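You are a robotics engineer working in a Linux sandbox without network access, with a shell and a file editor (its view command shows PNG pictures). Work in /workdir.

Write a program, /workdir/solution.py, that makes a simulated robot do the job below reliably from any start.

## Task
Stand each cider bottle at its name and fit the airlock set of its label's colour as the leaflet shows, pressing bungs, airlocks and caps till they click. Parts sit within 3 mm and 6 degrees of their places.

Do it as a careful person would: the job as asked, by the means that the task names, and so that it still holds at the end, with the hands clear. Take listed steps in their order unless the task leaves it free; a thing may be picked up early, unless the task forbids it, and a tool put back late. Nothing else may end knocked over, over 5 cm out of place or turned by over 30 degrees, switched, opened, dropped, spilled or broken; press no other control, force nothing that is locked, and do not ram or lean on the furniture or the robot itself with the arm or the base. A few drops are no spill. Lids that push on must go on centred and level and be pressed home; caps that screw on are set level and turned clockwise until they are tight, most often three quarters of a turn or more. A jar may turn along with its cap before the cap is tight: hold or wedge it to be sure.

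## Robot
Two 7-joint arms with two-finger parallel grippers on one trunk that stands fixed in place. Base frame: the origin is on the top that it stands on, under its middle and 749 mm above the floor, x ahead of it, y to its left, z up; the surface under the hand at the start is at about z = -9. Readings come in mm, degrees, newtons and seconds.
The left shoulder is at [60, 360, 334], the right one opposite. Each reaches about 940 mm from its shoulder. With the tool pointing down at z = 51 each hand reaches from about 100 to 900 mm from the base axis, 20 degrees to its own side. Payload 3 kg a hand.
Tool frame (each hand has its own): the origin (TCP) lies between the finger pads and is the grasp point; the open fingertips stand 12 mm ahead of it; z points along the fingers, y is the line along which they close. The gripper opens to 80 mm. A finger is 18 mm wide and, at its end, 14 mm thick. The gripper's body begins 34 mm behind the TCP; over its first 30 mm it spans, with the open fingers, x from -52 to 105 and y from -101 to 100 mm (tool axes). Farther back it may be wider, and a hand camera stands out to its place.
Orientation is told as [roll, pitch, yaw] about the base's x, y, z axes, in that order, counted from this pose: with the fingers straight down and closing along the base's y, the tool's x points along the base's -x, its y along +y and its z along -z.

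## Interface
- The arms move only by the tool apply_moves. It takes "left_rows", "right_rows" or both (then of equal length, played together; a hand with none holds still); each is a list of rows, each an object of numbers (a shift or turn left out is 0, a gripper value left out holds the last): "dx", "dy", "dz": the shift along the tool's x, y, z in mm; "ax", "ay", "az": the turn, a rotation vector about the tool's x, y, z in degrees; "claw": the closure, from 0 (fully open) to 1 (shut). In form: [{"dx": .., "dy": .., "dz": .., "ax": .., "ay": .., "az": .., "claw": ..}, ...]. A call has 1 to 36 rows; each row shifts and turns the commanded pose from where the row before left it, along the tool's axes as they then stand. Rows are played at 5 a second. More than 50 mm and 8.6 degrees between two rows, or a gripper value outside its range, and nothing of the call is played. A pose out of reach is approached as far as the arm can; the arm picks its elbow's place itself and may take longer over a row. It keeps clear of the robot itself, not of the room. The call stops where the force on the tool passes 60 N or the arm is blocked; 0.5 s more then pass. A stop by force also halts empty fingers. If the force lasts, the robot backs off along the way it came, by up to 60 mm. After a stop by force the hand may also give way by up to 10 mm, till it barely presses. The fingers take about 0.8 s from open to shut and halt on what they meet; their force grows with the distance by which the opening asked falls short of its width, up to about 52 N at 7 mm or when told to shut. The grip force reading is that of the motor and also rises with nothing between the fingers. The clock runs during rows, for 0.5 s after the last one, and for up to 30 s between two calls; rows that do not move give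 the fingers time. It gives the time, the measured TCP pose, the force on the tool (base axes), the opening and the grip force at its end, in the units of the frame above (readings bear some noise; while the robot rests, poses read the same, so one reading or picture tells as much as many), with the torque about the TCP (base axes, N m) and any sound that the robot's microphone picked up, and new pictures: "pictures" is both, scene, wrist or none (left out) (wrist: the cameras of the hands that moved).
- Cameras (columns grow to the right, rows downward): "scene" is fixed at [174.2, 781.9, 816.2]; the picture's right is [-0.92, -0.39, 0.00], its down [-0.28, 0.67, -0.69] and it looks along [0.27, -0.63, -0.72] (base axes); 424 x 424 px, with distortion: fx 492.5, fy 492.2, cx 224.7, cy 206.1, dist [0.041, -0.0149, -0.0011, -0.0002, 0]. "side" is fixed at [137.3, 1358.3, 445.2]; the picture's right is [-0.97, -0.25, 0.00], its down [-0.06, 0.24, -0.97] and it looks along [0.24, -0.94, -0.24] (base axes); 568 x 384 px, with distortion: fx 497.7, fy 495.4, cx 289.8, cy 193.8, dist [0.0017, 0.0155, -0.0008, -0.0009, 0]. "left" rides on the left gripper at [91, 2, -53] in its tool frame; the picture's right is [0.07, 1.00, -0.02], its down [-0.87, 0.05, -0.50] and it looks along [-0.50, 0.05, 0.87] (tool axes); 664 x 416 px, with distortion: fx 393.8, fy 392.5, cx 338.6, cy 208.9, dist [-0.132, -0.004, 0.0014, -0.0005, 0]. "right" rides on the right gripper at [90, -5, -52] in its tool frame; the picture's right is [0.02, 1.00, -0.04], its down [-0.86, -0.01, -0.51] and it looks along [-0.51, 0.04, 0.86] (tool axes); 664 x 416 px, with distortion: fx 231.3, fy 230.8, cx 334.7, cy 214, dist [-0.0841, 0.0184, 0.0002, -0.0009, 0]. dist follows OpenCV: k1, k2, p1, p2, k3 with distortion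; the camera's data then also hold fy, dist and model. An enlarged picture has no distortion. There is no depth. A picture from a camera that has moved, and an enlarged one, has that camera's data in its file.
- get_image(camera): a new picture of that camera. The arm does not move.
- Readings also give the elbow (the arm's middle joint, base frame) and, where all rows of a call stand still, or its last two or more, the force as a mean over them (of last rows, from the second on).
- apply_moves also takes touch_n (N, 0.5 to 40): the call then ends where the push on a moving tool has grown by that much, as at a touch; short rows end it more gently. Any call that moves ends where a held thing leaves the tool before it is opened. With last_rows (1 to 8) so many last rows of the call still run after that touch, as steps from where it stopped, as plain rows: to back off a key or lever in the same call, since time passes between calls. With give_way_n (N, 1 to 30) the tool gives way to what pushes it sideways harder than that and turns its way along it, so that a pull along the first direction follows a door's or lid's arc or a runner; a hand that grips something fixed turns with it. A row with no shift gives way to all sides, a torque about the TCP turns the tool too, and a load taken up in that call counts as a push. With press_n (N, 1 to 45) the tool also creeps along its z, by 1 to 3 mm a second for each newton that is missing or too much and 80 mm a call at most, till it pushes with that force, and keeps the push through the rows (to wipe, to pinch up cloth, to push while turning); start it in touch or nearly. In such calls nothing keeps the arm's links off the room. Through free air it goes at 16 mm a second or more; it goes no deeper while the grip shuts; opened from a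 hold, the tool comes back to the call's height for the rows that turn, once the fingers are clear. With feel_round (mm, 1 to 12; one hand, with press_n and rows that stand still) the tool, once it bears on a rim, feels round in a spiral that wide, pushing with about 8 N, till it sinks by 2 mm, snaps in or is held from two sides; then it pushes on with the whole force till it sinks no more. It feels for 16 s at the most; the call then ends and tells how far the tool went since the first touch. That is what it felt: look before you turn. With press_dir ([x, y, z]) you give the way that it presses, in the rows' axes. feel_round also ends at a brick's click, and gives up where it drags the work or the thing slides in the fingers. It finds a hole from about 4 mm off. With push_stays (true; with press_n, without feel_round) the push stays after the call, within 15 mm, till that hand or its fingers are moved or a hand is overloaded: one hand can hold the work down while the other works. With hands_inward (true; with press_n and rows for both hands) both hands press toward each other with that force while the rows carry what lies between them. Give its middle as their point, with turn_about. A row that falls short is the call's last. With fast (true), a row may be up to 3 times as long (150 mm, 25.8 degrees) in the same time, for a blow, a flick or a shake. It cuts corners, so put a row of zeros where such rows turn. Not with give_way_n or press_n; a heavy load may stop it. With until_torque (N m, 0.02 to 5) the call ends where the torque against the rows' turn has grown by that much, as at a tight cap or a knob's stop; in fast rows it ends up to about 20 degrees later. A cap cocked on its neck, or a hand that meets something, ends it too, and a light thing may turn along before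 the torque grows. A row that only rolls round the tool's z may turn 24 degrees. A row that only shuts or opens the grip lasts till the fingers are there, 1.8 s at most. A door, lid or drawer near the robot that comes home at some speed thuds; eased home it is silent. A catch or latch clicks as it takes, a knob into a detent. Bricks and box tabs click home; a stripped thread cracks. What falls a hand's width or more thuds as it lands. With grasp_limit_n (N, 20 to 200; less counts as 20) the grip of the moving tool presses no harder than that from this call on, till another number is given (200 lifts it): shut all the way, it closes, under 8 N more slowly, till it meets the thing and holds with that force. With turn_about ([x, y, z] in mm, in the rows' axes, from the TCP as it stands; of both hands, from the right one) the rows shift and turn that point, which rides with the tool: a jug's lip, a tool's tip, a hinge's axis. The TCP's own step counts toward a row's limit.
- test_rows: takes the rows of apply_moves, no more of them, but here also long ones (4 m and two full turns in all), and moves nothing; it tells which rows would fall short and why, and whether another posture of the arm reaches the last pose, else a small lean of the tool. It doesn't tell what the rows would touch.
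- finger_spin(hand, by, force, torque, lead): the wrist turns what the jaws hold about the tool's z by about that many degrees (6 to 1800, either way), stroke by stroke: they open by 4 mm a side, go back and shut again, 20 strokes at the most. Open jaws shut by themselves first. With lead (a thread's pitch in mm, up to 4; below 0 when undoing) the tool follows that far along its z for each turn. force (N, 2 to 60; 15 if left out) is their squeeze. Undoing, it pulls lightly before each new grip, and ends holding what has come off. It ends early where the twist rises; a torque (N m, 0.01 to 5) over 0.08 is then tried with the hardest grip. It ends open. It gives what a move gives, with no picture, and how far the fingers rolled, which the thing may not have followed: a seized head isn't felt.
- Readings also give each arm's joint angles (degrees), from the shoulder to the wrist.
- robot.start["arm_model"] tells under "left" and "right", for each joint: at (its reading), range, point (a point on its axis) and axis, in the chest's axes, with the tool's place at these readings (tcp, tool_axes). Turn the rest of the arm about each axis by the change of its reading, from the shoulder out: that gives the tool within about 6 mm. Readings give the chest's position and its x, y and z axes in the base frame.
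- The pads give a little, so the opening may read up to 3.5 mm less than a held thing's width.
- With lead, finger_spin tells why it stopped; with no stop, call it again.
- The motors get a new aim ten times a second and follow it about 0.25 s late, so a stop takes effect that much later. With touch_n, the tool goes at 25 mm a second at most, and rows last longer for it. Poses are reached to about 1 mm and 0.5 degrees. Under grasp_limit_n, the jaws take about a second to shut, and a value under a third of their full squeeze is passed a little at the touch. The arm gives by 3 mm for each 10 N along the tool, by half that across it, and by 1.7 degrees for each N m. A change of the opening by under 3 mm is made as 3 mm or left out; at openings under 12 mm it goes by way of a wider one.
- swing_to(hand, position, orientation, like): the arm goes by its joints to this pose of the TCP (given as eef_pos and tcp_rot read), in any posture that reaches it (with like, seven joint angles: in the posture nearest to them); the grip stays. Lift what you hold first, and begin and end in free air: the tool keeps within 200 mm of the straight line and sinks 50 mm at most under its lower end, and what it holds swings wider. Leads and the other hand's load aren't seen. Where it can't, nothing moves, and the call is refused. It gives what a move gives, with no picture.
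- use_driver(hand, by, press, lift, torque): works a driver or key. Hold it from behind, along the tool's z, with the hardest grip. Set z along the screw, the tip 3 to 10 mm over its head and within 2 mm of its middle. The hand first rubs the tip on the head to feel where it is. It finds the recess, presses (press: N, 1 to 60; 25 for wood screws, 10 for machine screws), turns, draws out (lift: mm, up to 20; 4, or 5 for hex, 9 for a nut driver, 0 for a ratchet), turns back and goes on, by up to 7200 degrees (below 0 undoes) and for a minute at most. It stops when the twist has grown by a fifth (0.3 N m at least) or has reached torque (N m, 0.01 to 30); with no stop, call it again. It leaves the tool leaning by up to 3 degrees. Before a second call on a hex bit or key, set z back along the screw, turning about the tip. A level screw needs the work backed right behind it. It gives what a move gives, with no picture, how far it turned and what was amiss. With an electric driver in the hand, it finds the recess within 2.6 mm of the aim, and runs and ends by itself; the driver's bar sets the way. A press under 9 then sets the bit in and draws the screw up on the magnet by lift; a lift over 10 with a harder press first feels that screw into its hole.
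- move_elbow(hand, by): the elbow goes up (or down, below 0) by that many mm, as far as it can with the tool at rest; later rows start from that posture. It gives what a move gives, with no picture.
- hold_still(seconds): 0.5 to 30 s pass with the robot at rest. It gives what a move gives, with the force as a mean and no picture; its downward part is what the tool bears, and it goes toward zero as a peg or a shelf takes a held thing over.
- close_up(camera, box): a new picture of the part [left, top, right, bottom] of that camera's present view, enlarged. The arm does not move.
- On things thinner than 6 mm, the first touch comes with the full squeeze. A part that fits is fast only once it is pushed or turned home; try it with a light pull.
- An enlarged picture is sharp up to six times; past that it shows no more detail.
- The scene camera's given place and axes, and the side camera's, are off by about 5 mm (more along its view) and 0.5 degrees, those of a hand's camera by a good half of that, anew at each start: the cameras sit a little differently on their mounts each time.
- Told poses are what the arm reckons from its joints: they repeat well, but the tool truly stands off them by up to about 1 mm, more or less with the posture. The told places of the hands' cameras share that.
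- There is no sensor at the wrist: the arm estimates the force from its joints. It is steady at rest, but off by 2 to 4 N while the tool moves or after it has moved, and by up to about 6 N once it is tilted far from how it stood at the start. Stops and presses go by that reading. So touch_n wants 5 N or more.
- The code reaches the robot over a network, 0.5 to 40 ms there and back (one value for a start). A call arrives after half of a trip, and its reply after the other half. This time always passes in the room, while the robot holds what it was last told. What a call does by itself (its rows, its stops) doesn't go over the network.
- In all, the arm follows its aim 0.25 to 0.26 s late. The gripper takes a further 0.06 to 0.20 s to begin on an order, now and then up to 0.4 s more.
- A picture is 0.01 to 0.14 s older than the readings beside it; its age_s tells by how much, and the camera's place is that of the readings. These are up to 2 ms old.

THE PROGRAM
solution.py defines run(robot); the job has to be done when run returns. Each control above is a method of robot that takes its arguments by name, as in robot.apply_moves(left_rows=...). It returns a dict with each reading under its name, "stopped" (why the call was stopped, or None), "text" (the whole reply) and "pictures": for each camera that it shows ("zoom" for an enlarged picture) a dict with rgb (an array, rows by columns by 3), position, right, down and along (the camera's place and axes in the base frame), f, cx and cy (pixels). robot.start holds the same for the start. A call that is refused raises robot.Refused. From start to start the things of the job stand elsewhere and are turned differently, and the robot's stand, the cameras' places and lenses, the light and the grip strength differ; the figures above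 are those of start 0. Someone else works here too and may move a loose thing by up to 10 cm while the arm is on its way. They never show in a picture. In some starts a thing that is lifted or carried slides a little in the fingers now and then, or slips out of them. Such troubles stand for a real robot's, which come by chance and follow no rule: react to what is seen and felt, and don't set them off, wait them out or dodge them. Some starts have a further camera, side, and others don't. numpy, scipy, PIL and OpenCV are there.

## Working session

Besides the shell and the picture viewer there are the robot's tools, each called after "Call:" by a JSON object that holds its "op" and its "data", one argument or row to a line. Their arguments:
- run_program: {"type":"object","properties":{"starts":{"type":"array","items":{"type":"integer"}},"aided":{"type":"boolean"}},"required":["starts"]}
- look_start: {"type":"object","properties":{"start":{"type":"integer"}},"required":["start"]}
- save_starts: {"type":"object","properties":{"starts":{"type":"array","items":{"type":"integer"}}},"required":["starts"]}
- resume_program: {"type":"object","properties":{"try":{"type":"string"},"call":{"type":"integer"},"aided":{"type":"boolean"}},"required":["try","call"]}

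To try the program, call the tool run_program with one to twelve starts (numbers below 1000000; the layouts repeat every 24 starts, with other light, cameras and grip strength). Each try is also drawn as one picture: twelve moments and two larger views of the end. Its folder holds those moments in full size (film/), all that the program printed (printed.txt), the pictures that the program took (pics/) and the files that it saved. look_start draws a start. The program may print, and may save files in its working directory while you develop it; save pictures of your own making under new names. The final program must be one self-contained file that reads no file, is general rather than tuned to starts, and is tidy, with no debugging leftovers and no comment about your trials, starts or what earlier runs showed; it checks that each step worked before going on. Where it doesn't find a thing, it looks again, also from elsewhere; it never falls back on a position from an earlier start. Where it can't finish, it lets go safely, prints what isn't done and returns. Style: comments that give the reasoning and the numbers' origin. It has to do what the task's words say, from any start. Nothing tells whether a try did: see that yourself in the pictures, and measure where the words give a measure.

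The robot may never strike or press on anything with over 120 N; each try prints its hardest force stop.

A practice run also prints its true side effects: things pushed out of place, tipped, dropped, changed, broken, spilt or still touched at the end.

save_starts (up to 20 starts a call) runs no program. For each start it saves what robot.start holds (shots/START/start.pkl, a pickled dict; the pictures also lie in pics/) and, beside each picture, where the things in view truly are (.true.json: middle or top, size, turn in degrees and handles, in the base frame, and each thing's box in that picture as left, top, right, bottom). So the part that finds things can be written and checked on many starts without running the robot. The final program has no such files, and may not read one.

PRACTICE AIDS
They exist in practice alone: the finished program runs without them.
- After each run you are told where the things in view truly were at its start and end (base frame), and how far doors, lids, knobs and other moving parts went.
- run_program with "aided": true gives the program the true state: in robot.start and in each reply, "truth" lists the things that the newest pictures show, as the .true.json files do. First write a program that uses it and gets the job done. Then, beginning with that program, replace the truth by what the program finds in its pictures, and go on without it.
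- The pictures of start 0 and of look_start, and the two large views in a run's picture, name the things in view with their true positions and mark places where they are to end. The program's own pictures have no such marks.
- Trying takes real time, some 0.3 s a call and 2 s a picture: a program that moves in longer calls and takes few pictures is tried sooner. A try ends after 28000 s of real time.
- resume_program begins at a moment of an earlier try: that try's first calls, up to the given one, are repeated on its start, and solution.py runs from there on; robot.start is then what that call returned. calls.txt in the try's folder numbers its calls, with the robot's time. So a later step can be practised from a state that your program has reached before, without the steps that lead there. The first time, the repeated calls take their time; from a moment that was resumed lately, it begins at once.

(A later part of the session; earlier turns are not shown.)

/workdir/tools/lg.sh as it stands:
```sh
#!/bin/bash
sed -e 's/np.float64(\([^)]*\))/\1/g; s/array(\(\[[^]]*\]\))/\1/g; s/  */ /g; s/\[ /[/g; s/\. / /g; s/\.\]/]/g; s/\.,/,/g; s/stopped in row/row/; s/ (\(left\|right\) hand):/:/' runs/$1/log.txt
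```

```bash
cd /workdir && for s in 5017 5018 5024 5025; do echo == $s; bash tools/lg.sh 040_start$s | grep -E "TEST|Setback|60 N|force on the tool pass|blocked|left the tool" | sed 's/TEST //; s/stopped: //' | awk '{l=substr($0,1,125)} /^opening/{printf " w%s",$2;next} /^off by/{printf " %s",l;next} {if(l!=p) printf "\n%s",l; p=l}'; echo; done
```

```text
== 5017

green bottle axis [1 0 -0] core [-26 0 0] z [-0.9 -0.3 -0 ] to [1 0 0]
 379 apply l 409.8 [330.4 432.5 129.8] F [-2.9 3 1.1] w 32.3 row 5: the held thing left the tool  w32.3 off by [-52 -10 1] [1 0 -0]
setback green bottle TEST has no plan
yellow bottle axis [1 0 -0] core [-26 0 0] z [0.2 -1 -0 ] to [0.7 0.7 0 ] w59.8 off by [-1 1 0] [0.7 0.7 -0 ]
yellow bottle axis [-1 0 0.3] core [-33 0 9] z [0.2 0.2 -1 ] to [0 1 0] w59.8 off by [0 -4 1] [-0 1 0]
setback green bung TEST has no plan
setback yellow bung TEST has no plan
white bell axis [0.9 0 -0.5] core [-17 0 9] z [-0.8 -0.4 -0.5] to [-0 -1 0] w21.4 off by [-0 0 0] [0 -1 0]
white bell axis [-0.4 0.9 -0.1] core [-7 0 0] z [0.2 0.1 -1 ] to [0 1 0] w37.4 off by [1 -1 0] [0 1 0]
setback white bell TEST has no plan
green cap axis [-0.2 0 -1 ] core [-6 0 7] z [0.2 -0 -1 ] to [0 0 1] w38.1 off by [-0 -2 -0] [-0 -0 1]
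Setback with the yellow bung: the yellow bung is not where it was.
== 5018

setback green bottle TEST has no plan
yellow bottle axis [1 0 -0] core [-26 0 0] z [-1 -0.2 -0 ] to [0.7 0.7 0 ] w59.3 off by [-7 9 1] [0.7 0.7 -0 ]
yellow bottle axis [0.9 0 0.5] core [29 0 17] z [0.4 0.3 -0.9] to [-1 0 0] w59.6 off by [0 3 0] [-1 0 -0]
green bung axis [0.9 0 -0.5] core [-13 0 7] z [0.6 -0.7 -0.5] to [1 0 0] w20.6 off by [1 -6 0] [1 0 0]
green bung axis [-0.4 -0.9 -0 ] core [0 0 0] z [0 0 -1] to [-0 -1 0] w24.1 off by [-2 1 0] [-0.1 -1 0 ]
yellow bung axis [0.9 0 -0.5] core [-13 0 7] z [-0.7 -0.6 -0.5] to [-0 -1 0] w20.4 off by [-5 -1 0] [0 -1 0]
yellow bung axis [0.3 -0.9 0.3] core [-7 0 0] z [-0.6 -0.3 -0.7] to [-1 0 0] w23.8 off by [1 1 -1] [-1 -0.1 -0 ]
white bell axis [0.9 0 -0.5] core [-17 0 9] z [0.4 -0.8 -0.5] to [0 1 0] w21.1 off by [0 -0 1] [-0 1 0]
white bell axis [-0.9 -0.4 -0 ] core [0 0 0] z [-0 0 -1] to [0.7 -0.7 0 ]
setback white bell the white bell is not where it was
white bell axis [0.9 0 -0.5] core [-17 0 9] z [0.8 0.3 -0.5] to [1 0 0] w21.2 off by [-1 -1 -0] [1 -0 0]
white bell axis [-0.9 0.4 -0 ] core [-7 0 0] z [0 -0 -1] to [0.7 0.7 0 ] w21.6 off by [5 -2 -0] [0.9 0.3 0 ]
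green cap axis [0 0 -1] core [-7 0 5] z [0 0 -1] to [0 0 1] w37.7 off by [-0 -0 1] [0 0 1]
== 5024

green bottle axis [1 0 -0] core [-26 0 0] z [-0.9 -0.5 -0 ] to [0 1 0] w58.7 off by [-4 -0 1] [-0 1 0]
green bottle axis [-1 0 0.3] core [-32 0 9] z [-0 0.3 -1 ] to [0 1 0] w58.7 off by [2 1 1] [0 1 0]
yellow bottle axis [1 0 -0] core [-26 0 0] z [0.3 -0.9 -0 ] to [0 1 0] w58.7 off by [6 -0 1] [0 1 -0]
yellow bottle axis [-1 0 -0] core [-24 0 -0] z [-0 -0 -1] to [0.7 -0.7 0 ] w58.7 off by [-0 0 0] [0.7 -0.7 -0 ]
green bung axis [0.9 0 -0.5] core [-13 0 7] z [-0.8 0.3 -0.5] to [0.7 0.7 0 ] w20.5 off by [-1 3 -0] [0.7 0.7 -0 ]
green bung axis [-0.5 0.7 -0.5] core [-7 0 0] z [-0.7 -0.1 -0.8] to [0 1 0] w25.1 off by [2 -0 -1] [0 1 0]
setback yellow bung TEST has no plan
white bell axis [0.9 0 -0.5] core [-17 0 9] z [-0.6 -0.7 -0.5] to [1 0 0] w21.1 off by [-1 -6 -0] [1 -0 -0]
white bell axis [0.7 0.7 0 ] core [0 0 0] z [-0 -0.2 -1 ] to [-0.7 0.7 0 ] w36.0 off by [6 -38 1] [-0.9 0.5 0 ]
white bell axis [0.9 0 -0.5] core [-17 0 9] z [-0.1 0.9 -0.5] to [0 1 0] w20.8 off by [-0 1 1] [-0 1 0]
white bell axis [-0.4 -0.9 -0.1] core [-7 0 0] z [0.2 -0.1 -1 ] to [-0.7 -0.7 0 ] w36.6 off by [-1 2 2] [-0.7 -0.7 -0 ]
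green cap axis [0.2 0 -1 ] core [-8 0 7] z [0 -0.2 -1 ] to [0 0 1] w37.0 off by [1 -0 -1] [-0 -0 1]
Setback with the green bottle: the green bottle is not where it was.
Setback with the green bottle: the green bottle is nowhere to be seen.
Setback with the yellow bung: the hand did not get down to the yellow bung.
Setback with the yellow bung: the yellow bung is not where it was.
 2897 apply r 3600.0 [188.7 106.8 52.9] F [1.6 2.6 -3.2] w 58.4 row 5: the force on the tool passed its limit at 60 N (the re
Setback with the yellow bung: the hand did not get down to the yellow bung.
 3089 apply r 3845.5 [188 106.1 52.9] F [1.5 1.6 -2.6] w 58.4 row 5: the force on the tool passed its limit at 60 N (the read
Setback with the yellow bung: the hand did not get down to the yellow bung.
 3165 apply r 3938.0 [188.8 105.1 53.9] F [2.7 2.1 -3.6] w 58.4 row 4: the force on the tool passed its limit at 60 N (the re
Setback with the yellow bung: the hand did not get down to the yellow bung.
Setback with the yellow bung: the yellow bung is not where it was.
Setback with the yellow bung: the hand did not get down to the yellow bung.
Setback with the yellow bung: the yellow bung is not where it was.
Setback with the red bung: the red bung is not where it was.
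Setback with the red bung: the red bottle is not seen where it was.
Setback with the red bung: the red bottle is not at its seat.
Setback with the yellow airlock: the yellow airlock is not where it was.
Setback with the white bell: the white bell is not where it was.
== 5025

green bottle axis [1 0 -0] core [-26 0 0] z [0.2 1 -0 ] to [-1 0 0] w58.3 off by [0 -1 0] [-1 0 0]
setback green bottle TEST has no plan
yellow bottle axis [1 0 -0] core [-26 0 0] z [-0.6 -0.8 -0 ] to [0.7 0.7 0 ] w58.4 off by [-2 5 0] [0.7 0.7 0 ]
yellow bottle axis [0.9 0 0.5] core [29 0 17] z [0.3 0.4 -0.9] to [0.7 0.7 0 ] w58.7 off by [1 1 1] [0.7 0.7 -0 ]
setback green bung TEST has no plan
yellow bung axis [0.9 0 -0.5] core [-13 0 7] z [0.9 -0.1 -0.5] to [-0 -1 0] w21.3 off by [2 0 0] [0 -1 -0]
yellow bung axis [-0.7 0.7 0.2] core [7 0 0] z [-0.2 -0.2 -1 ] to [1 0 0]
setback yellow bung the yellow bung is not in the fingers
 563 swing l 689.1 [512.3 -136 260.8] F [-0.1 -0.6 1 ] w 0.0 the held thing left the tool thud, thud 
white bell axis [0.9 0 -0.5] core [-17 0 9] z [0.8 0.4 -0.5] to [-1 0 0] w21.1 off by [1 1 1] [-1 0 0]
setback white bell TEST has no plan
white bell axis [0.9 0 -0.5] core [-17 0 9] z [-0.3 0.8 -0.5] to [-0 -1 0] w20.8 off by [-0 2 1] [0 -1 0]
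white bell axis [-0.7 -0.7 -0 ] core [7 0 0] z [0 -0 -1] to [-0 -1 0] w20.5 off by [-10 14 0] [0.7 -0.7 -0 ]
green cap axis [0.2 0 -1 ] core [6 0 7] z [0.2 -0.1 -1 ] to [0 0 1] w36.8 off by [1 -1 0] [-0 -0 1]
Setback with the red bottle: the yellow bung is nowhere to be seen.
Setback with the yellow bung: the yellow bung is nowhere to be seen.
 1831 apply r 2232.4 [453 -390.9 58.8] F [-1.1 2.7 -0.2] w 26.0 row 5: the held thing left the tool 
Setback with the green airlock: the green airlock is not in the fingers.
```

```bash
cd /workdir; ls; ls runs | tail -20; wc -l src/*; bash tools/lg.sh 040_start5024 | head -250
```

```text
data
dev
pics
runs
shots
solution.py
src
start0
tools
view
037_start3045
037_start3046
037_start3047
038_start3047
039_start4032
039_start4033
039_start4034
039_start4035
039_start4036
039_start4037
039_start4038
039_start4039
039_start4040
039_start4041
039_start4042
039_start4043
040_start5017
040_start5018
040_start5024
040_start5025
    14 src/00_head.py
   119 src/10_geometry.py
   157 src/20_arm.py
   103 src/30_picture.py
   210 src/35_things.py
   131 src/40_fit.py
   132 src/45_room.py
   206 src/50_find.py
   287 src/60_hand.py
   148 src/65_survey.py
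   251 src/70_plan.py
   447 src/80_job.py
  2205 total
#0 start 
 1 apply l 2.0 [542.8 363.3 420.1] F [-1.1 0.7 -1 ] w 79.9 
 2 apply l 3.3 [542.7 363.3 420 ] F [-1.1 0.7 -1.2] w 0.0 
 3 apply r 5.2 [559.3 -98.1 419.3] F [0.4 1.1 -1.9] w 79.9 
 4 apply r 6.8 [559.1 -98.2 419.5] F [0.5 1.2 -1.8] w 0.0 
 16 apply l 20.4 [389.6 183.8 498.5] F [0.4 -0.5 0.1] w 0.0 
 22 apply l 25.3 [276.4 194.3 432.5] F [-1.2 0.1 -0.8] w 0.0 
 31 apply l 32.2 [286.3 543.9 432.6] F [-1.1 -1.2 -0.7] w 0.0 
 38 apply l 37.1 [399.1 483.7 498.5] F [-1.6 -0.6 -0.3] w 0.0 
 45 apply l 43.5 [575.7 523.7 432.5] F [-0.8 1.1 -0.7] w 0.0 
 55 apply l 52.6 [576.3 204.6 432.3] F [-2.7 0.4 -0.8] w 0.0 
 70 apply r 69.3 [394.3 -102.2 511.4] F [0.4 0.2 -1 ] w 0.0 
 76 apply r 74.1 [288 -112.6 440.4] F [0 -0.4 0.1] w 0.0 
 85 apply r 81.4 [297.5 -463 440.5] F [0.9 -0.9 0.5] w 0.0 
 92 apply r 86.4 [403.8 -402.7 511.4] F [0 0.1 -0.6] w 0.0 
 99 apply r 92.9 [587.9 -442.9 440.2] F [-0.8 -0.3 0.5] w 0.0 
 108 apply r 101.0 [587 -123.2 440.3] F [-1.5 0.1 0.5] w 0.0 
#1 survey 
#2 calibrated Block(size=[300, 100, 32], top=[321.6, 197.4, 24.2], yaw=87.69686185334403, scale=0.9572422611952124) [[2.2 -0.5 -1.8 -0.3 0 0.2]
 [1.7 0.9 -2 0 0.1 0.2]] 0.99 16 
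#3 rack Block(size=[200, 60, 30], top=[465.3, -66.8, 21.7], yaw=91.78293975202095, scale=0.9572422611952124) 0.99 
#4 found [0.79, 0.73, 0.69, 0.94, 0.83, 0.94, 0.74, 0.78, 0.84, 0.85, 0.88, 0.93, 0.97, 0.97, 0.89] 
TEST green bottle axis [1 0 -0] core [-26 0 0] z [-0.9 -0.5 -0 ] to [0 1 0]
 199 apply l 222.4 [366.4 267 133.8] F [-1 -0.3 -0.9] w 69.6 
 209 apply l 233.9 [324.2 614.1 122.2] F [-0.9 -0.6 -1.7] w 69.6 
#5 measure green bottle [0.4 1.8 0.1] 0 0.85 | err [-0.5 0.7 -0.6] prior [-1 -1 -0.7] tilt 0
 212 apply l 236.3 [285.3 592.4 122.4] F [-2.5 0.7 -2.7] w 69.6 
 213 apply l 237.0 [285.2 593.1 121.8] F [-2.7 -0.3 -2.6] w 69.6 
 214 apply l 239.5 [286.8 593 72.2] F [-1.6 0.8 -2.2] w 69.6 
 215 apply l 240.9 [286.3 592.9 72.6] F [-2.3 -0.1 -1.8] w 58.7 
 216 apply l 242.5 [285.9 593.6 122.2] F [-1.9 0.2 -7.4] w 58.7 
TEST opening 58.7
#6 load green bottle [0.7 0.5 -0.8] 0.3 0.81 | err [0.4 0.1 0.3] prior [-0.1 -0.7 -0.5] tilt -0
 239 apply l 267.8 [439.5 -254.7 40.9] F [-1.1 0.2 -5 ] w 58.7 
 240 apply l 270.3 [439.3 -254.7 27.1] F [-0.3 0.1 -2.5] w 58.7 row 9: TOUCH 
 241 apply l 271.3 [439.4 -254.8 27.2] F [0.3 0.4 -0.7] w 70.6 
 242 apply l 272.8 [439.2 -254 76.9] F [-1.1 0 0.5] w 70.6 
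#7 search green bottle 0 0.78 [434.7 -306 23.1] [-0.1 -1 0 ] 
#8 examine green bottle 3 0.87 [436.1 -260.9 24.6] [-0 1 0] 
TEST off by [-4 -0 1] [-0 1 0]
TEST green bottle axis [-1 0 0.3] core [-32 0 9] z [-0 0.3 -1 ] to [0 1 0]
 269 apply r 310.5 [269.8 -723.8 463.7] F [2.5 1 -0.3] w 70.3 
#9 measure green bottle [-0.2 -0.9 -0 ] 0 0.74 | err [-0.1 -0.8 0.6] prior [0.1 0.1 0.6] tilt 0
 277 apply r 319.5 [436.2 -315.6 77.7] F [0.6 1.7 1.2] w 70.3 
 278 apply r 322.1 [436.1 -314.3 27.6] F [1.2 0.6 0.5] w 70.3 
 279 apply r 323.7 [435.8 -314.7 27.6] F [1.5 0.7 -0.2] w 58.7 
 280 apply r 325.2 [435.3 -315.1 77.9] F [1.8 1.9 -7.3] w 58.7 
 281 apply r 327.8 [435.6 -315.5 191.8] F [0.7 1.6 -5.1] w 58.7 
#10 load green bottle [1.2 0.1 0.8] 0.4 0.87 | err [-0.1 -1.4 -0.6] prior [-0 -0.5 0.5] tilt -0
TEST opening 58.7
#11 load green bottle [0.6 0.2 -0.1] 0.3 0.78 | err [0.3 -1.2 -0.1] prior [0.5 -0.6 -0.1] tilt -0
 291 apply r 338.6 [439.5 208.6 42 ] F [0.1 0.3 -3.5] w 58.7 
 292 apply r 341.3 [440.7 207.1 27.8] F [0.5 0.1 -1.2] w 58.7 row 10: TOUCH 
 293 apply r 343.0 [440.9 208 26.4] F [0.9 -0.3 0.6] w 69.6 
 294 apply r 344.5 [440.3 207.5 76.6] F [0.2 1.9 -1.5] w 69.6 
#12 search green bottle 0 0.91 [440.9 260.5 23.1] [-0.1 1 0 ] 
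#13 examine green bottle 3 0.78 [441.7 260.6 23.9] [0 1 0] 
TEST off by [2 1 1] [0 1 0]
TEST yellow bottle axis [1 0 -0] core [-26 0 0] z [0.3 -0.9 -0 ] to [0 1 0]
 322 apply l 380.8 [270 724.2 463.6] F [0.4 0 -0.2] w 70.6 
 329 apply l 388.5 [271.3 439.8 122.2] F [-0.5 -2 -3.9] w 70.6 
#14 measure yellow bottle [-0.2 -0.4 0.1] 0 0.89 | err [-0.2 -0.2 -0.5] prior [0 0.1 -0.7] tilt 0
 332 apply l 390.9 [286.8 397.4 121.8] F [0.3 -1.5 -2.8] w 70.6 
 333 apply l 391.6 [286.8 396.6 121.7] F [0.1 -0.5 -3.6] w 70.6 
 334 apply l 394.1 [286.4 397.4 72.5] F [-0.8 -0.8 -1.6] w 70.6 
 335 apply l 395.7 [286.6 397.5 72.5] F [-0.2 -0.2 -1.1] w 58.7 
 336 apply l 397.3 [286.4 397.5 122.5] F [1.3 -1 -10.8] w 58.7 
TEST opening 58.7
#15 load yellow bottle [1 0.5 0.6] 0.5 0.79 | err [0.6 -0.1 -0.7] prior [0.1 -1 -0 ] tilt 0
 351 apply l 412.4 [439.6 -254.2 42.5] F [-1.5 0.2 -7.9] w 58.7 
 352 apply l 415.0 [439.5 -254.2 28.5] F [-0.9 -0.3 -5.2] w 58.7 row 9: TOUCH 
 353 apply l 415.9 [439.9 -254.8 28.5] F [-1 -0.5 -0.7] w 69.6 
 354 apply l 417.4 [440.1 -254.4 78.3] F [-0.5 0.3 -1.1] w 69.6 
#16 search yellow bottle 0 0.56 [444.8 -255.3 23.1] [0.1 1 0 ] 
#17 examine yellow bottle 3 0.89 [445.6 -261.3 24.4] [0 1 -0] 
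TEST off by [6 -0 1] [0 1 -0]
TEST yellow bottle axis [-1 0 -0] core [-24 0 -0] z [-0 -0 -1] to [0.7 -0.7 0 ]
 381 apply r 452.8 [270.3 -723.1 463.1] F [1.1 1.8 -0.5] w 69.6 
#18 measure yellow bottle [-0 0.2 0.1] 0 0.81 | err [-0.4 -0 0.5] prior [-0.4 -0.3 0.4] tilt -0
 389 apply r 462.3 [445.3 -304.3 78 ] F [0.9 0.7 1.7] w 69.6 
 390 apply r 464.8 [446.3 -303.3 28.7] F [-0.3 1.5 1.1] w 69.6 
 391 apply r 466.4 [445.4 -303.3 28 ] F [-1.4 0.5 2.2] w 58.7 
 392 apply r 468.7 [446.9 -304.3 78.3] F [0.3 1.4 -7.3] w 58.7 
 393 apply r 471.2 [446.3 -304 192.2] F [0.7 0.4 -8 ] w 58.7 
#19 load yellow bottle [0 0.1 -0.1] 0.3 0.8 | err [0 -0.8 0.7] prior [0.1 -0.7 0.5] tilt -0
TEST opening 58.7
#20 load yellow bottle [0.2 0.2 0.7] 0.7 0.84 | err [0.6 0.9 0 ] prior [0.6 0.6 0.7] tilt -0
 406 apply r 487.3 [543.4 -263.7 41.7] F [1.2 1.5 -6.3] w 58.7 
 407 apply r 489.8 [542.9 -263.9 28.3] F [0.3 1.2 -3.7] w 58.7 row 9: TOUCH 
 408 apply r 490.8 [543.7 -263.6 28.1] F [-0.1 0.6 0.8] w 70.6 
 409 apply r 492.3 [544.1 -263.7 78.1] F [-0.2 1.3 -1.3] w 70.6 
#21 search yellow bottle 0 0.86 [572.6 -293.6 23.1] [0.7 -0.7 0 ] 
#22 examine yellow bottle 3 0.74 [573.2 -293.5 23.4] [0.7 -0.7 -0 ] 
TEST off by [-0 0 0] [0.7 -0.7 -0 ]
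TEST green bung axis [0.9 0 -0.5] core [-13 0 7] z [-0.8 0.3 -0.5] to [0.7 0.7 0 ]
 435 apply l 525.0 [269.6 724.5 463.6] F [-1.4 -0.4 -0.7] w 37.6 
 447 apply l 539.4 [298.1 -123.9 73.5] F [-1.3 0.4 -0.9] w 37.6 
#23 measure green bung [-0.5 0.3 0 ] 0 0.98 | err [0.5 0.3 -1 ] prior [1 0 -1] tilt 0
 450 apply l 541.7 [261 -110.7 53.1] F [-2.2 -0.2 0.3] w 37.6 
 451 apply l 542.5 [259.6 -110.1 53.1] F [-2 -1.7 -1.9] w 37.6 
 452 apply l 545.0 [222.6 -96.7 22.9] F [-1.5 -0.2 -1.1] w 37.6 
 453 apply l 546.9 [222.6 -97.2 23.2] F [-2.4 -0.9 2.3] w 20.8 
 454 apply l 548.4 [260.6 -109.8 52.4] F [-0.9 0.5 -0.6] w 20.5 
TEST opening 20.5
#24 load green bung [0.4 0.5 -0.7] 1.1 0.98 | err [-0 -0.4 -0 ] prior [-0.8 -0.6 -0.5] tilt -0
 462 apply l 557.3 [330.5 -348.2 26 ] F [-1.2 -0.3 -1.7] w 20.5 
 463 apply l 559.7 [330.8 -346.9 13.3] F [-0.6 -0.1 0.1] w 20.5 row 10: TOUCH 
 464 apply l 560.6 [331.7 -347.5 14.8] F [1.1 -2 0.4] w 37.3 
 465 apply l 562.2 [331 -346.3 63 ] F [0.9 -0.2 -1.9] w 37.6 
#25 search green bung 0 0.65 [321 -356 5.7] [-0.8 0.4 0.4] 
#26 examine green bung 3 0.64 [319.1 -356.6 6.5] [0.7 0.7 -0 ] 
TEST off by [-1 3 -0] [0.7 0.7 -0 ]
TEST green bung axis [-0.5 0.7 -0.5] core [-7 0 0] z [-0.7 -0.1 -0.8] to [0 1 0]
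 494 apply r 601.5 [412.1 -365.8 82.4] F [1.3 -0.6 0.8] w 47.5 
 498 apply r 606.7 [346.2 -354.1 97.9] F [1.7 0.3 -0.5] w 47.5 
#27 measure green bung [-0.1 -0.4 -0 ] 0 1.0 | err [0 -0 -0.5] prior [0.1 0.4 -0.5] tilt -0
 501 apply r 609.0 [316.7 -355.7 63 ] F [2 0.4 0.9] w 47.5 
 502 apply r 609.8 [315.6 -357 64.6] F [1.7 0.3 -0.3] w 47.5 
 503 apply r 612.3 [316.4 -356.4 12.8] F [1.3 -0.2 0.8] w 47.5 
 504 apply r 614.5 [316.3 -356 12.9] F [1 0.2 0.2] w 25.7 
 505 apply r 616.0 [316.2 -355.8 62.8] F [1.8 0.7 -0.2] w 25.1 
TEST opening 25.1
#28 load green bung [0.1 0.9 -0.8] 4.1 0.44 | err [-1.6 2.3 -0 ] prior [-1.2 1.3 -0.6] tilt -0
 511 apply r 621.2 [397.8 -281.7 27.7] F [1.4 1 1.8] w 25.1 
 512 apply r 623.8 [398.7 -281.2 12.6] F [2.2 0.7 1.6] w 25.1 row 9: TOUCH 
 513 apply r 624.9 [398.6 -281.2 12.5] F [2.2 0.7 1.6] w 47.2 
 514 apply r 626.4 [398.5 -281.3 63 ] F [1.6 -0.7 -0.1] w 47.2 
#29 search green bung 0 0.84 [402 -281 5.7] [-0.1 0.9 0.4] 
#30 examine green bung 3 0.62 [402.2 -280.5 6 ] [0 1 0] 
TEST off by [2 -0 -1] [0 1 0]
TEST setback yellow bung TEST has no plan
TEST white bell axis [0.9 0 -0.5] core [-17 0 9] z [-0.6 -0.7 -0.5] to [1 0 0]
 538 apply r 653.1 [456.6 -355.6 82.1] F [0.5 2.1 0.6] w 35.3 
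 548 apply r 663.2 [190.4 -30.3 102.2] F [1.1 -0.5 0.2] w 32.3 
#31 measure white bell [0.9 -0.1 0 ] 0 1.0 | err [-0.1 -0.1 -1.2] prior [-1 0 -1.2] tilt 0
 551 apply r 665.6 [165 -60.4 80.7] F [3 -0.2 1.1] w 32.3 
 552 apply r 666.3 [165.3 -60.9 80.8] F [2.5 0.1 0.9] w 32.3 
 553 apply r 668.8 [166 -60.3 31.5] F [2.5 0.9 0.9] w 32.3 
 554 apply r 670.5 [166.1 -60.8 31.5] F [2.3 1 0.1] w 21.1 
 555 apply r 672.0 [166.4 -60.6 81.1] F [1.5 0.5 -0.5] w 21.1 
TEST opening 21.1
#32 load white bell [0.2 0.4 0.5] 0.3 0.94 | err [-0.1 -0.4 -0.7] prior [0 0 -0.2] tilt 0
 565 apply r 684.0 [421.4 -359.1 23.1] F [0.6 0.6 2.1] w 21.1 
 566 apply r 686.0 [421.7 -359.2 13.3] F [0.8 0.1 2.4] w 21.1 row 8: TOUCH 
 567 apply r 687.1 [422.2 -359.8 14.4] F [0.7 -3 4.3] w 32.7 
 568 apply r 688.7 [421.2 -358.8 63.7] F [2 -0.3 -1.3] w 33.0 
#33 search white bell 0 0.98 [398 -366 4.5] [1 0 0] 
#34 examine white bell 3 0.57 [399.2 -366.2 4.2] [1 -0 -0] 
TEST off by [-1 -6 -0] [1 -0 -0]
TEST white bell axis [0.7 0.7 0 ] core [0 0 0] z [-0 -0.2 -1 ] to [-0.7 0.7 0 ]
 597 apply l 725.3 [270.9 723.7 463.4] F [0.3 -0.4 0.5] w 49.5 
#35 measure white bell [-0.1 -1.7 0.2] 0 0.99 | err [-1 -0.8 -0.6] prior [-0.8 0.8 -0.8] tilt -0
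 614 apply l 743.0 [399.1 -367 62.8] F [-0.4 0.4 0.2] w 49.5 
 615 apply l 746.2 [398.7 -368.5 12.4] F [0.3 0.1 0.4] w 49.5 
 616 apply l 748.0 [398.4 -368.4 12.1] F [-0.3 -0.4 -0.6] w 36.0 
 617 apply l 749.5 [398.8 -367.4 62.5] F [1.5 0.3 -0.6] w 36.0 
TEST opening 36.0
#36 load white bell [1 1 -0.7] 0.5 0.87 | err [0.4 1 0 ] prior [1.4 -0 -0.6] tilt -0
 629 apply l 761.2 [522.4 119.5 26.3] F [1.6 -1.5 0.3] w 36.0 
 630 apply l 763.6 [522.6 118.9 12.1] F [-0.9 -0.4 0.7] w 36.0 row 9: TOUCH 
 631 apply l 764.5 [522.6 119 12 ] F [-1 -0.3 0.2] w 50.8 
 632 apply l 766.0 [522 118.4 61.8] F [0.2 -1.5 -1 ] w 50.8 
#37 search white bell 0 0.99 [526 82 4.5] [0.8 -0.5 0 ] 
#38 examine white bell 3 0.65 [526.1 81.6 5.4] [-0.9 0.5 0 ] 
TEST off by [6 -38 1] [-0.9 0.5 0 ]
TEST white bell axis [0.9 0 -0.5] core [-17 0 9] z [-0.1 0.9 -0.5] to [0 1 0]
 652 apply l 795.1 [553.9 50.1 104.6] F [-0.8 0.2 -0.2] w 33.0 
 659 apply l 804.7 [463.6 110.8 102.2] F [-0.2 -0.2 1.1] w 33.0 
#39 measure white bell [0.9 -0.2 0 ] 0 1.0 | err [0.9 0.8 -1.2] prior [0 1 -1.2] tilt 0
 662 apply l 807.0 [456.1 150.3 80.3] F [-0.1 -0.3 2.9] w 33.0 
 663 apply l 807.8 [457.4 149.4 81.6] F [0.5 0.2 1.6] w 33.0 
 664 apply l 810.3 [457.7 149.8 31.1] F [-0.3 0.1 1.8] w 33.0 
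 665 apply l 812.0 [457.8 149.9 31 ] F [0.1 -0.3 1.9] w 20.8 
 666 apply l 813.6 [457.6 149.4 81.2] F [-0.2 0.7 1.6] w 20.8 
TEST opening 20.8
#40 load white bell [0 0.5 -0.3] 0.5 0.96 | err [0.7 -0.7 0.3] prior [0.3 -0.9 -0.1] tilt -0
 675 apply l 822.7 [398.5 -338.8 22.3] F [0.4 -1.4 -1.7] w 20.8 
 676 apply l 824.7 [398.9 -339.5 13.5] F [0.8 0.4 -1 ] w 20.8 row 7: TOUCH 
 677 apply l 825.6 [399.5 -339.4 14.2] F [2.8 -0.5 2.5] w 32.7 
 678 apply l 827.1 [398.1 -339.2 63.1] F [-0.1 0.5 -1.4] w 32.7 
#41 search white bell 0 0.97 [400 -360 4.5] [0.1 1 0 ] 
#42 examine white bell 3 0.84 [399.6 -358.6 5.2] [-0 1 0] 
TEST off by [-0 1 1] [-0 1 0]
TEST white bell axis [-0.4 -0.9 -0.1] core [-7 0 0] z [0.2 -0.1 -1 ] to [-0.7 -0.7 0 ]
 711 apply l 871.3 [270.2 723.4 464.1] F [0.2 -0.7 -0.5] w 49.8 
#43 measure white bell [-0.8 -0.3 -0 ] 0 1.0 | err [-0.2 0.2 0.2] prior [0.6 0.4 0.2] tilt 1
 726 apply l 887.9 [404.7 -360.9 60.2] F [0.3 -0.8 -1.2] w 49.8 
 727 apply l 890.4 [404.4 -360.9 10.1] F [-1.4 0.3 0.4] w 49.8 
 728 apply l 892.2 [404.4 -360.9 9.9] F [-1.4 0.2 0.1] w 36.6 
 729 apply l 893.7 [404 -361.7 59.8] F [1.3 -1 -0.1] w 36.6 
TEST opening 36.6
#44 load white bell [0 0.4 0.5] 0.3 0.93 | err [0.4 -0.4 -0.3] prior [0.1 -0.7 0.1] tilt 0
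 740 apply l 906.0 [437.3 125.2 25.7] F [-1.5 0.4 1.9] w 36.6 
 741 apply l 908.5 [438.2 125.4 11.2] F [-1.9 -0.3 1.7] w 36.6 row 10: TOUCH 
 742 apply l 909.5 [438.1 125.4 11.1] F [-1.3 0.3 1.4] w 48.5 
 743 apply l 911.0 [438 125.7 61 ] F [1 -0.4 0.9] w 48.5 
#45 search white bell 0 0.99 [439 122 4.5] [0.7 0.7 0 ] 
#46 examine white bell 3 0.92 [438.6 122 6.2] [-0.7 -0.7 -0 ] 
TEST off by [-1 2 2] [-0.7 -0.7 -0 ]
TEST green cap axis [0.2 0 -1 ] core [-8 0 7] z [0 -0.2 -1 ] to [0 0 1]
 763 apply l 936.4 [476.2 101 105.2] F [-0.7 0.2 -1 ] w 48.5 
#47 measure green cap [-0.6 1.2 0.1] 0 1.0 | err [-1.2 1.4 -0.6] prior [-0.5 0.2 -0.7] tilt 0
 771 apply l 943.0 [262.1 -264.8 61.1] F [-0.2 -0.1 -0.5] w 48.5 
 772 apply l 945.5 [261.8 -264.7 11.6] F [0.1 -0.6 -1.2] w 48.5 
 773 apply l 947.3 [261.6 -264.8 11.4] F [0.6 -0.5 -1.2] w 37.0 
 774 apply l 948.8 [262.7 -264.9 61.3] F [-0.6 -0.8 -1.3] w 37.0 
TEST opening 37.0
#48 load green cap [0.4 0.6 -0.2] 0.6 0.97 | err [-0.5 0.9 -0.8] prior [-0 1.4 -1.1] tilt -0
 779 apply l 953.7 [321.1 -366.4 25.7] F [-0.7 -0.6 0.7] w 37.0 
 780 apply l 956.0 [322 -366.4 11.1] F [-0.1 0.2 5.1] w 37.0 
 781 apply l 957.4 [321.8 -366.2 10.9] F [0.3 -0.5 0 ] w 48.8 
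 782 apply l 958.9 [322.6 -365.7 58.2] F [0.1 0 0 ] w 48.8 
#49 search green cap 0 0.94 [319.8 -359.6 -0.7] [0 0 1] 
#50 examine green cap 3 0.66 [320.9 -360.2 -1.6] [-0 -0 1] 
TEST off by [1 -0 -1] [-0 -0 1]
#51 plan red bottle left 3.0 -12 None 
 824 apply l 1016.0 [269.4 724.1 463.9] F [0.3 -1 1.2] w 42.9 
#52 measure red bottle [1.8 0.5 0.1] 0 0.84 | err [0.6 0.4 -0.5] prior [-1.3 -0.1 -0.7] tilt 0
 830 apply l 1021.2 [412 422.2 183.2] F [-0.4 1.1 -0.7] w 42.9 
 831 apply l 1023.8 [412.5 421.9 132.4] F [-0.3 0.2 -0.3] w 42.9 
 832 apply l 1025.2 [412.5 421.9 132.4] F [-0.7 0 -0.2] w 30.0 
 833 apply l 1026.7 [412.7 422.3 182.8] F [1.1 0.3 -6.9] w 30.0 
#53 load red bottle [1 0.7 -0.5] 0.2 0.89 | err [-0.3 0.7 -0.3] prior [-0.2 -0.4 -0.9] tilt -0
#54 caddy [0.1 -0.4 -0.1] 1.0 
 844 apply l 1036.1 [317.9 100.7 169.3] F [-0.4 -0.9 -4.6] w 30.0 
 845 apply l 1039.2 [318.5 100.3 140.1] F [0.2 -0.1 -5.6] w 30.0 row 12: TOUCH 
#55 touch [0.3 0.3 0.8] 
 846 apply l 1040.1 [318.7 100.2 140.2] F [-0.2 -0.4 0.3] w 40.9 
 847 apply l 1041.6 [318.4 101 190.2] F [-0.5 0.3 -0.8] w 40.9 
#56 measure red bottle [-0 0.3 0.1] 0 0.82 | err [-0.3 0 -0.9] prior [-0.2 -0.2 -1 ] tilt 0
#57 done red bottle home 
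#58 plan yellow bottle right 5.4 -90 [520 -280 65.3] 
 855 apply r 1056.0 [270.3 -723.5 463.9] F [1.8 1.1 0.7] w 70.0 
#59 measure yellow bottle [-0.6 -0.1 0.1] 0 0.72 | err [-0.4 0.4 -0.4] prior [0.2 0.5 -0.6] tilt -0
 866 apply r 1069.0 [577.5 -298.2 76.9] F [-0.1 0.3 1.5] w 70.0 
 867 apply r 1071.5 [577.1 -298.9 27 ] F [0.9 0.3 1.7] w 70.0 
 868 apply r 1073.1 [576.8 -298.9 27.1] F [-1.7 1.6 2.5] w 58.7 
 869 apply r 1074.7 [576.8 -298.2 77.8] F [0.3 1.2 -6.5] w 58.7 
 870 apply r 1077.2 [577.8 -298.9 191 ] F [0.7 2 -8.4] w 58.7 
#60 load yellow bottle [-0.8 0.1 -1.2] 1.1 0.68 | err [-0.7 0.2 0.9] prior [-0 -0.3 -0.3] tilt -0
#61 load yellow bottle [1.5 0.3 1.1] 2.2 0.76 | err [0.1 0.3 -0.4] prior [-0 -0.8 -1.9] tilt 2
 885 apply r 1093.7 [520.2 -283.4 87.2] F [1.1 2.2 -7.9] w 58.7 
 886 apply r 1096.3 [520.8 -284.1 71.9] F [1.5 2.3 -4.9] w 58.7 row 10: TOUCH 
 887 apply r 1097.2 [520.6 -283.2 72.1] F [1.5 1.6 -0.2] w 69.6 
 888 apply r 1098.7 [519.9 -284 121.4] F [2 2.3 -3.1] w 69.6 
#62 plan yellow bottle right 1.1 0 None 
 889 apply r 1103.0 [520.1 -284.1 121.7] F [1.6 2 -2.7] w 41.6 
#63 measure yellow bottle [1.4 -1.4 0.1] 0 0.86 | err [0.4 0.6 -0.6] prior [-1 2 -0.7] tilt 0
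 897 apply r 1111.5 [521.8 -281.4 181.4] F [0.5 0.1 0.8] w 41.6 
 898 apply r 1114.1 [521.3 -281.8 130.8] F [-0.1 1 2.1] w 41.6 
```

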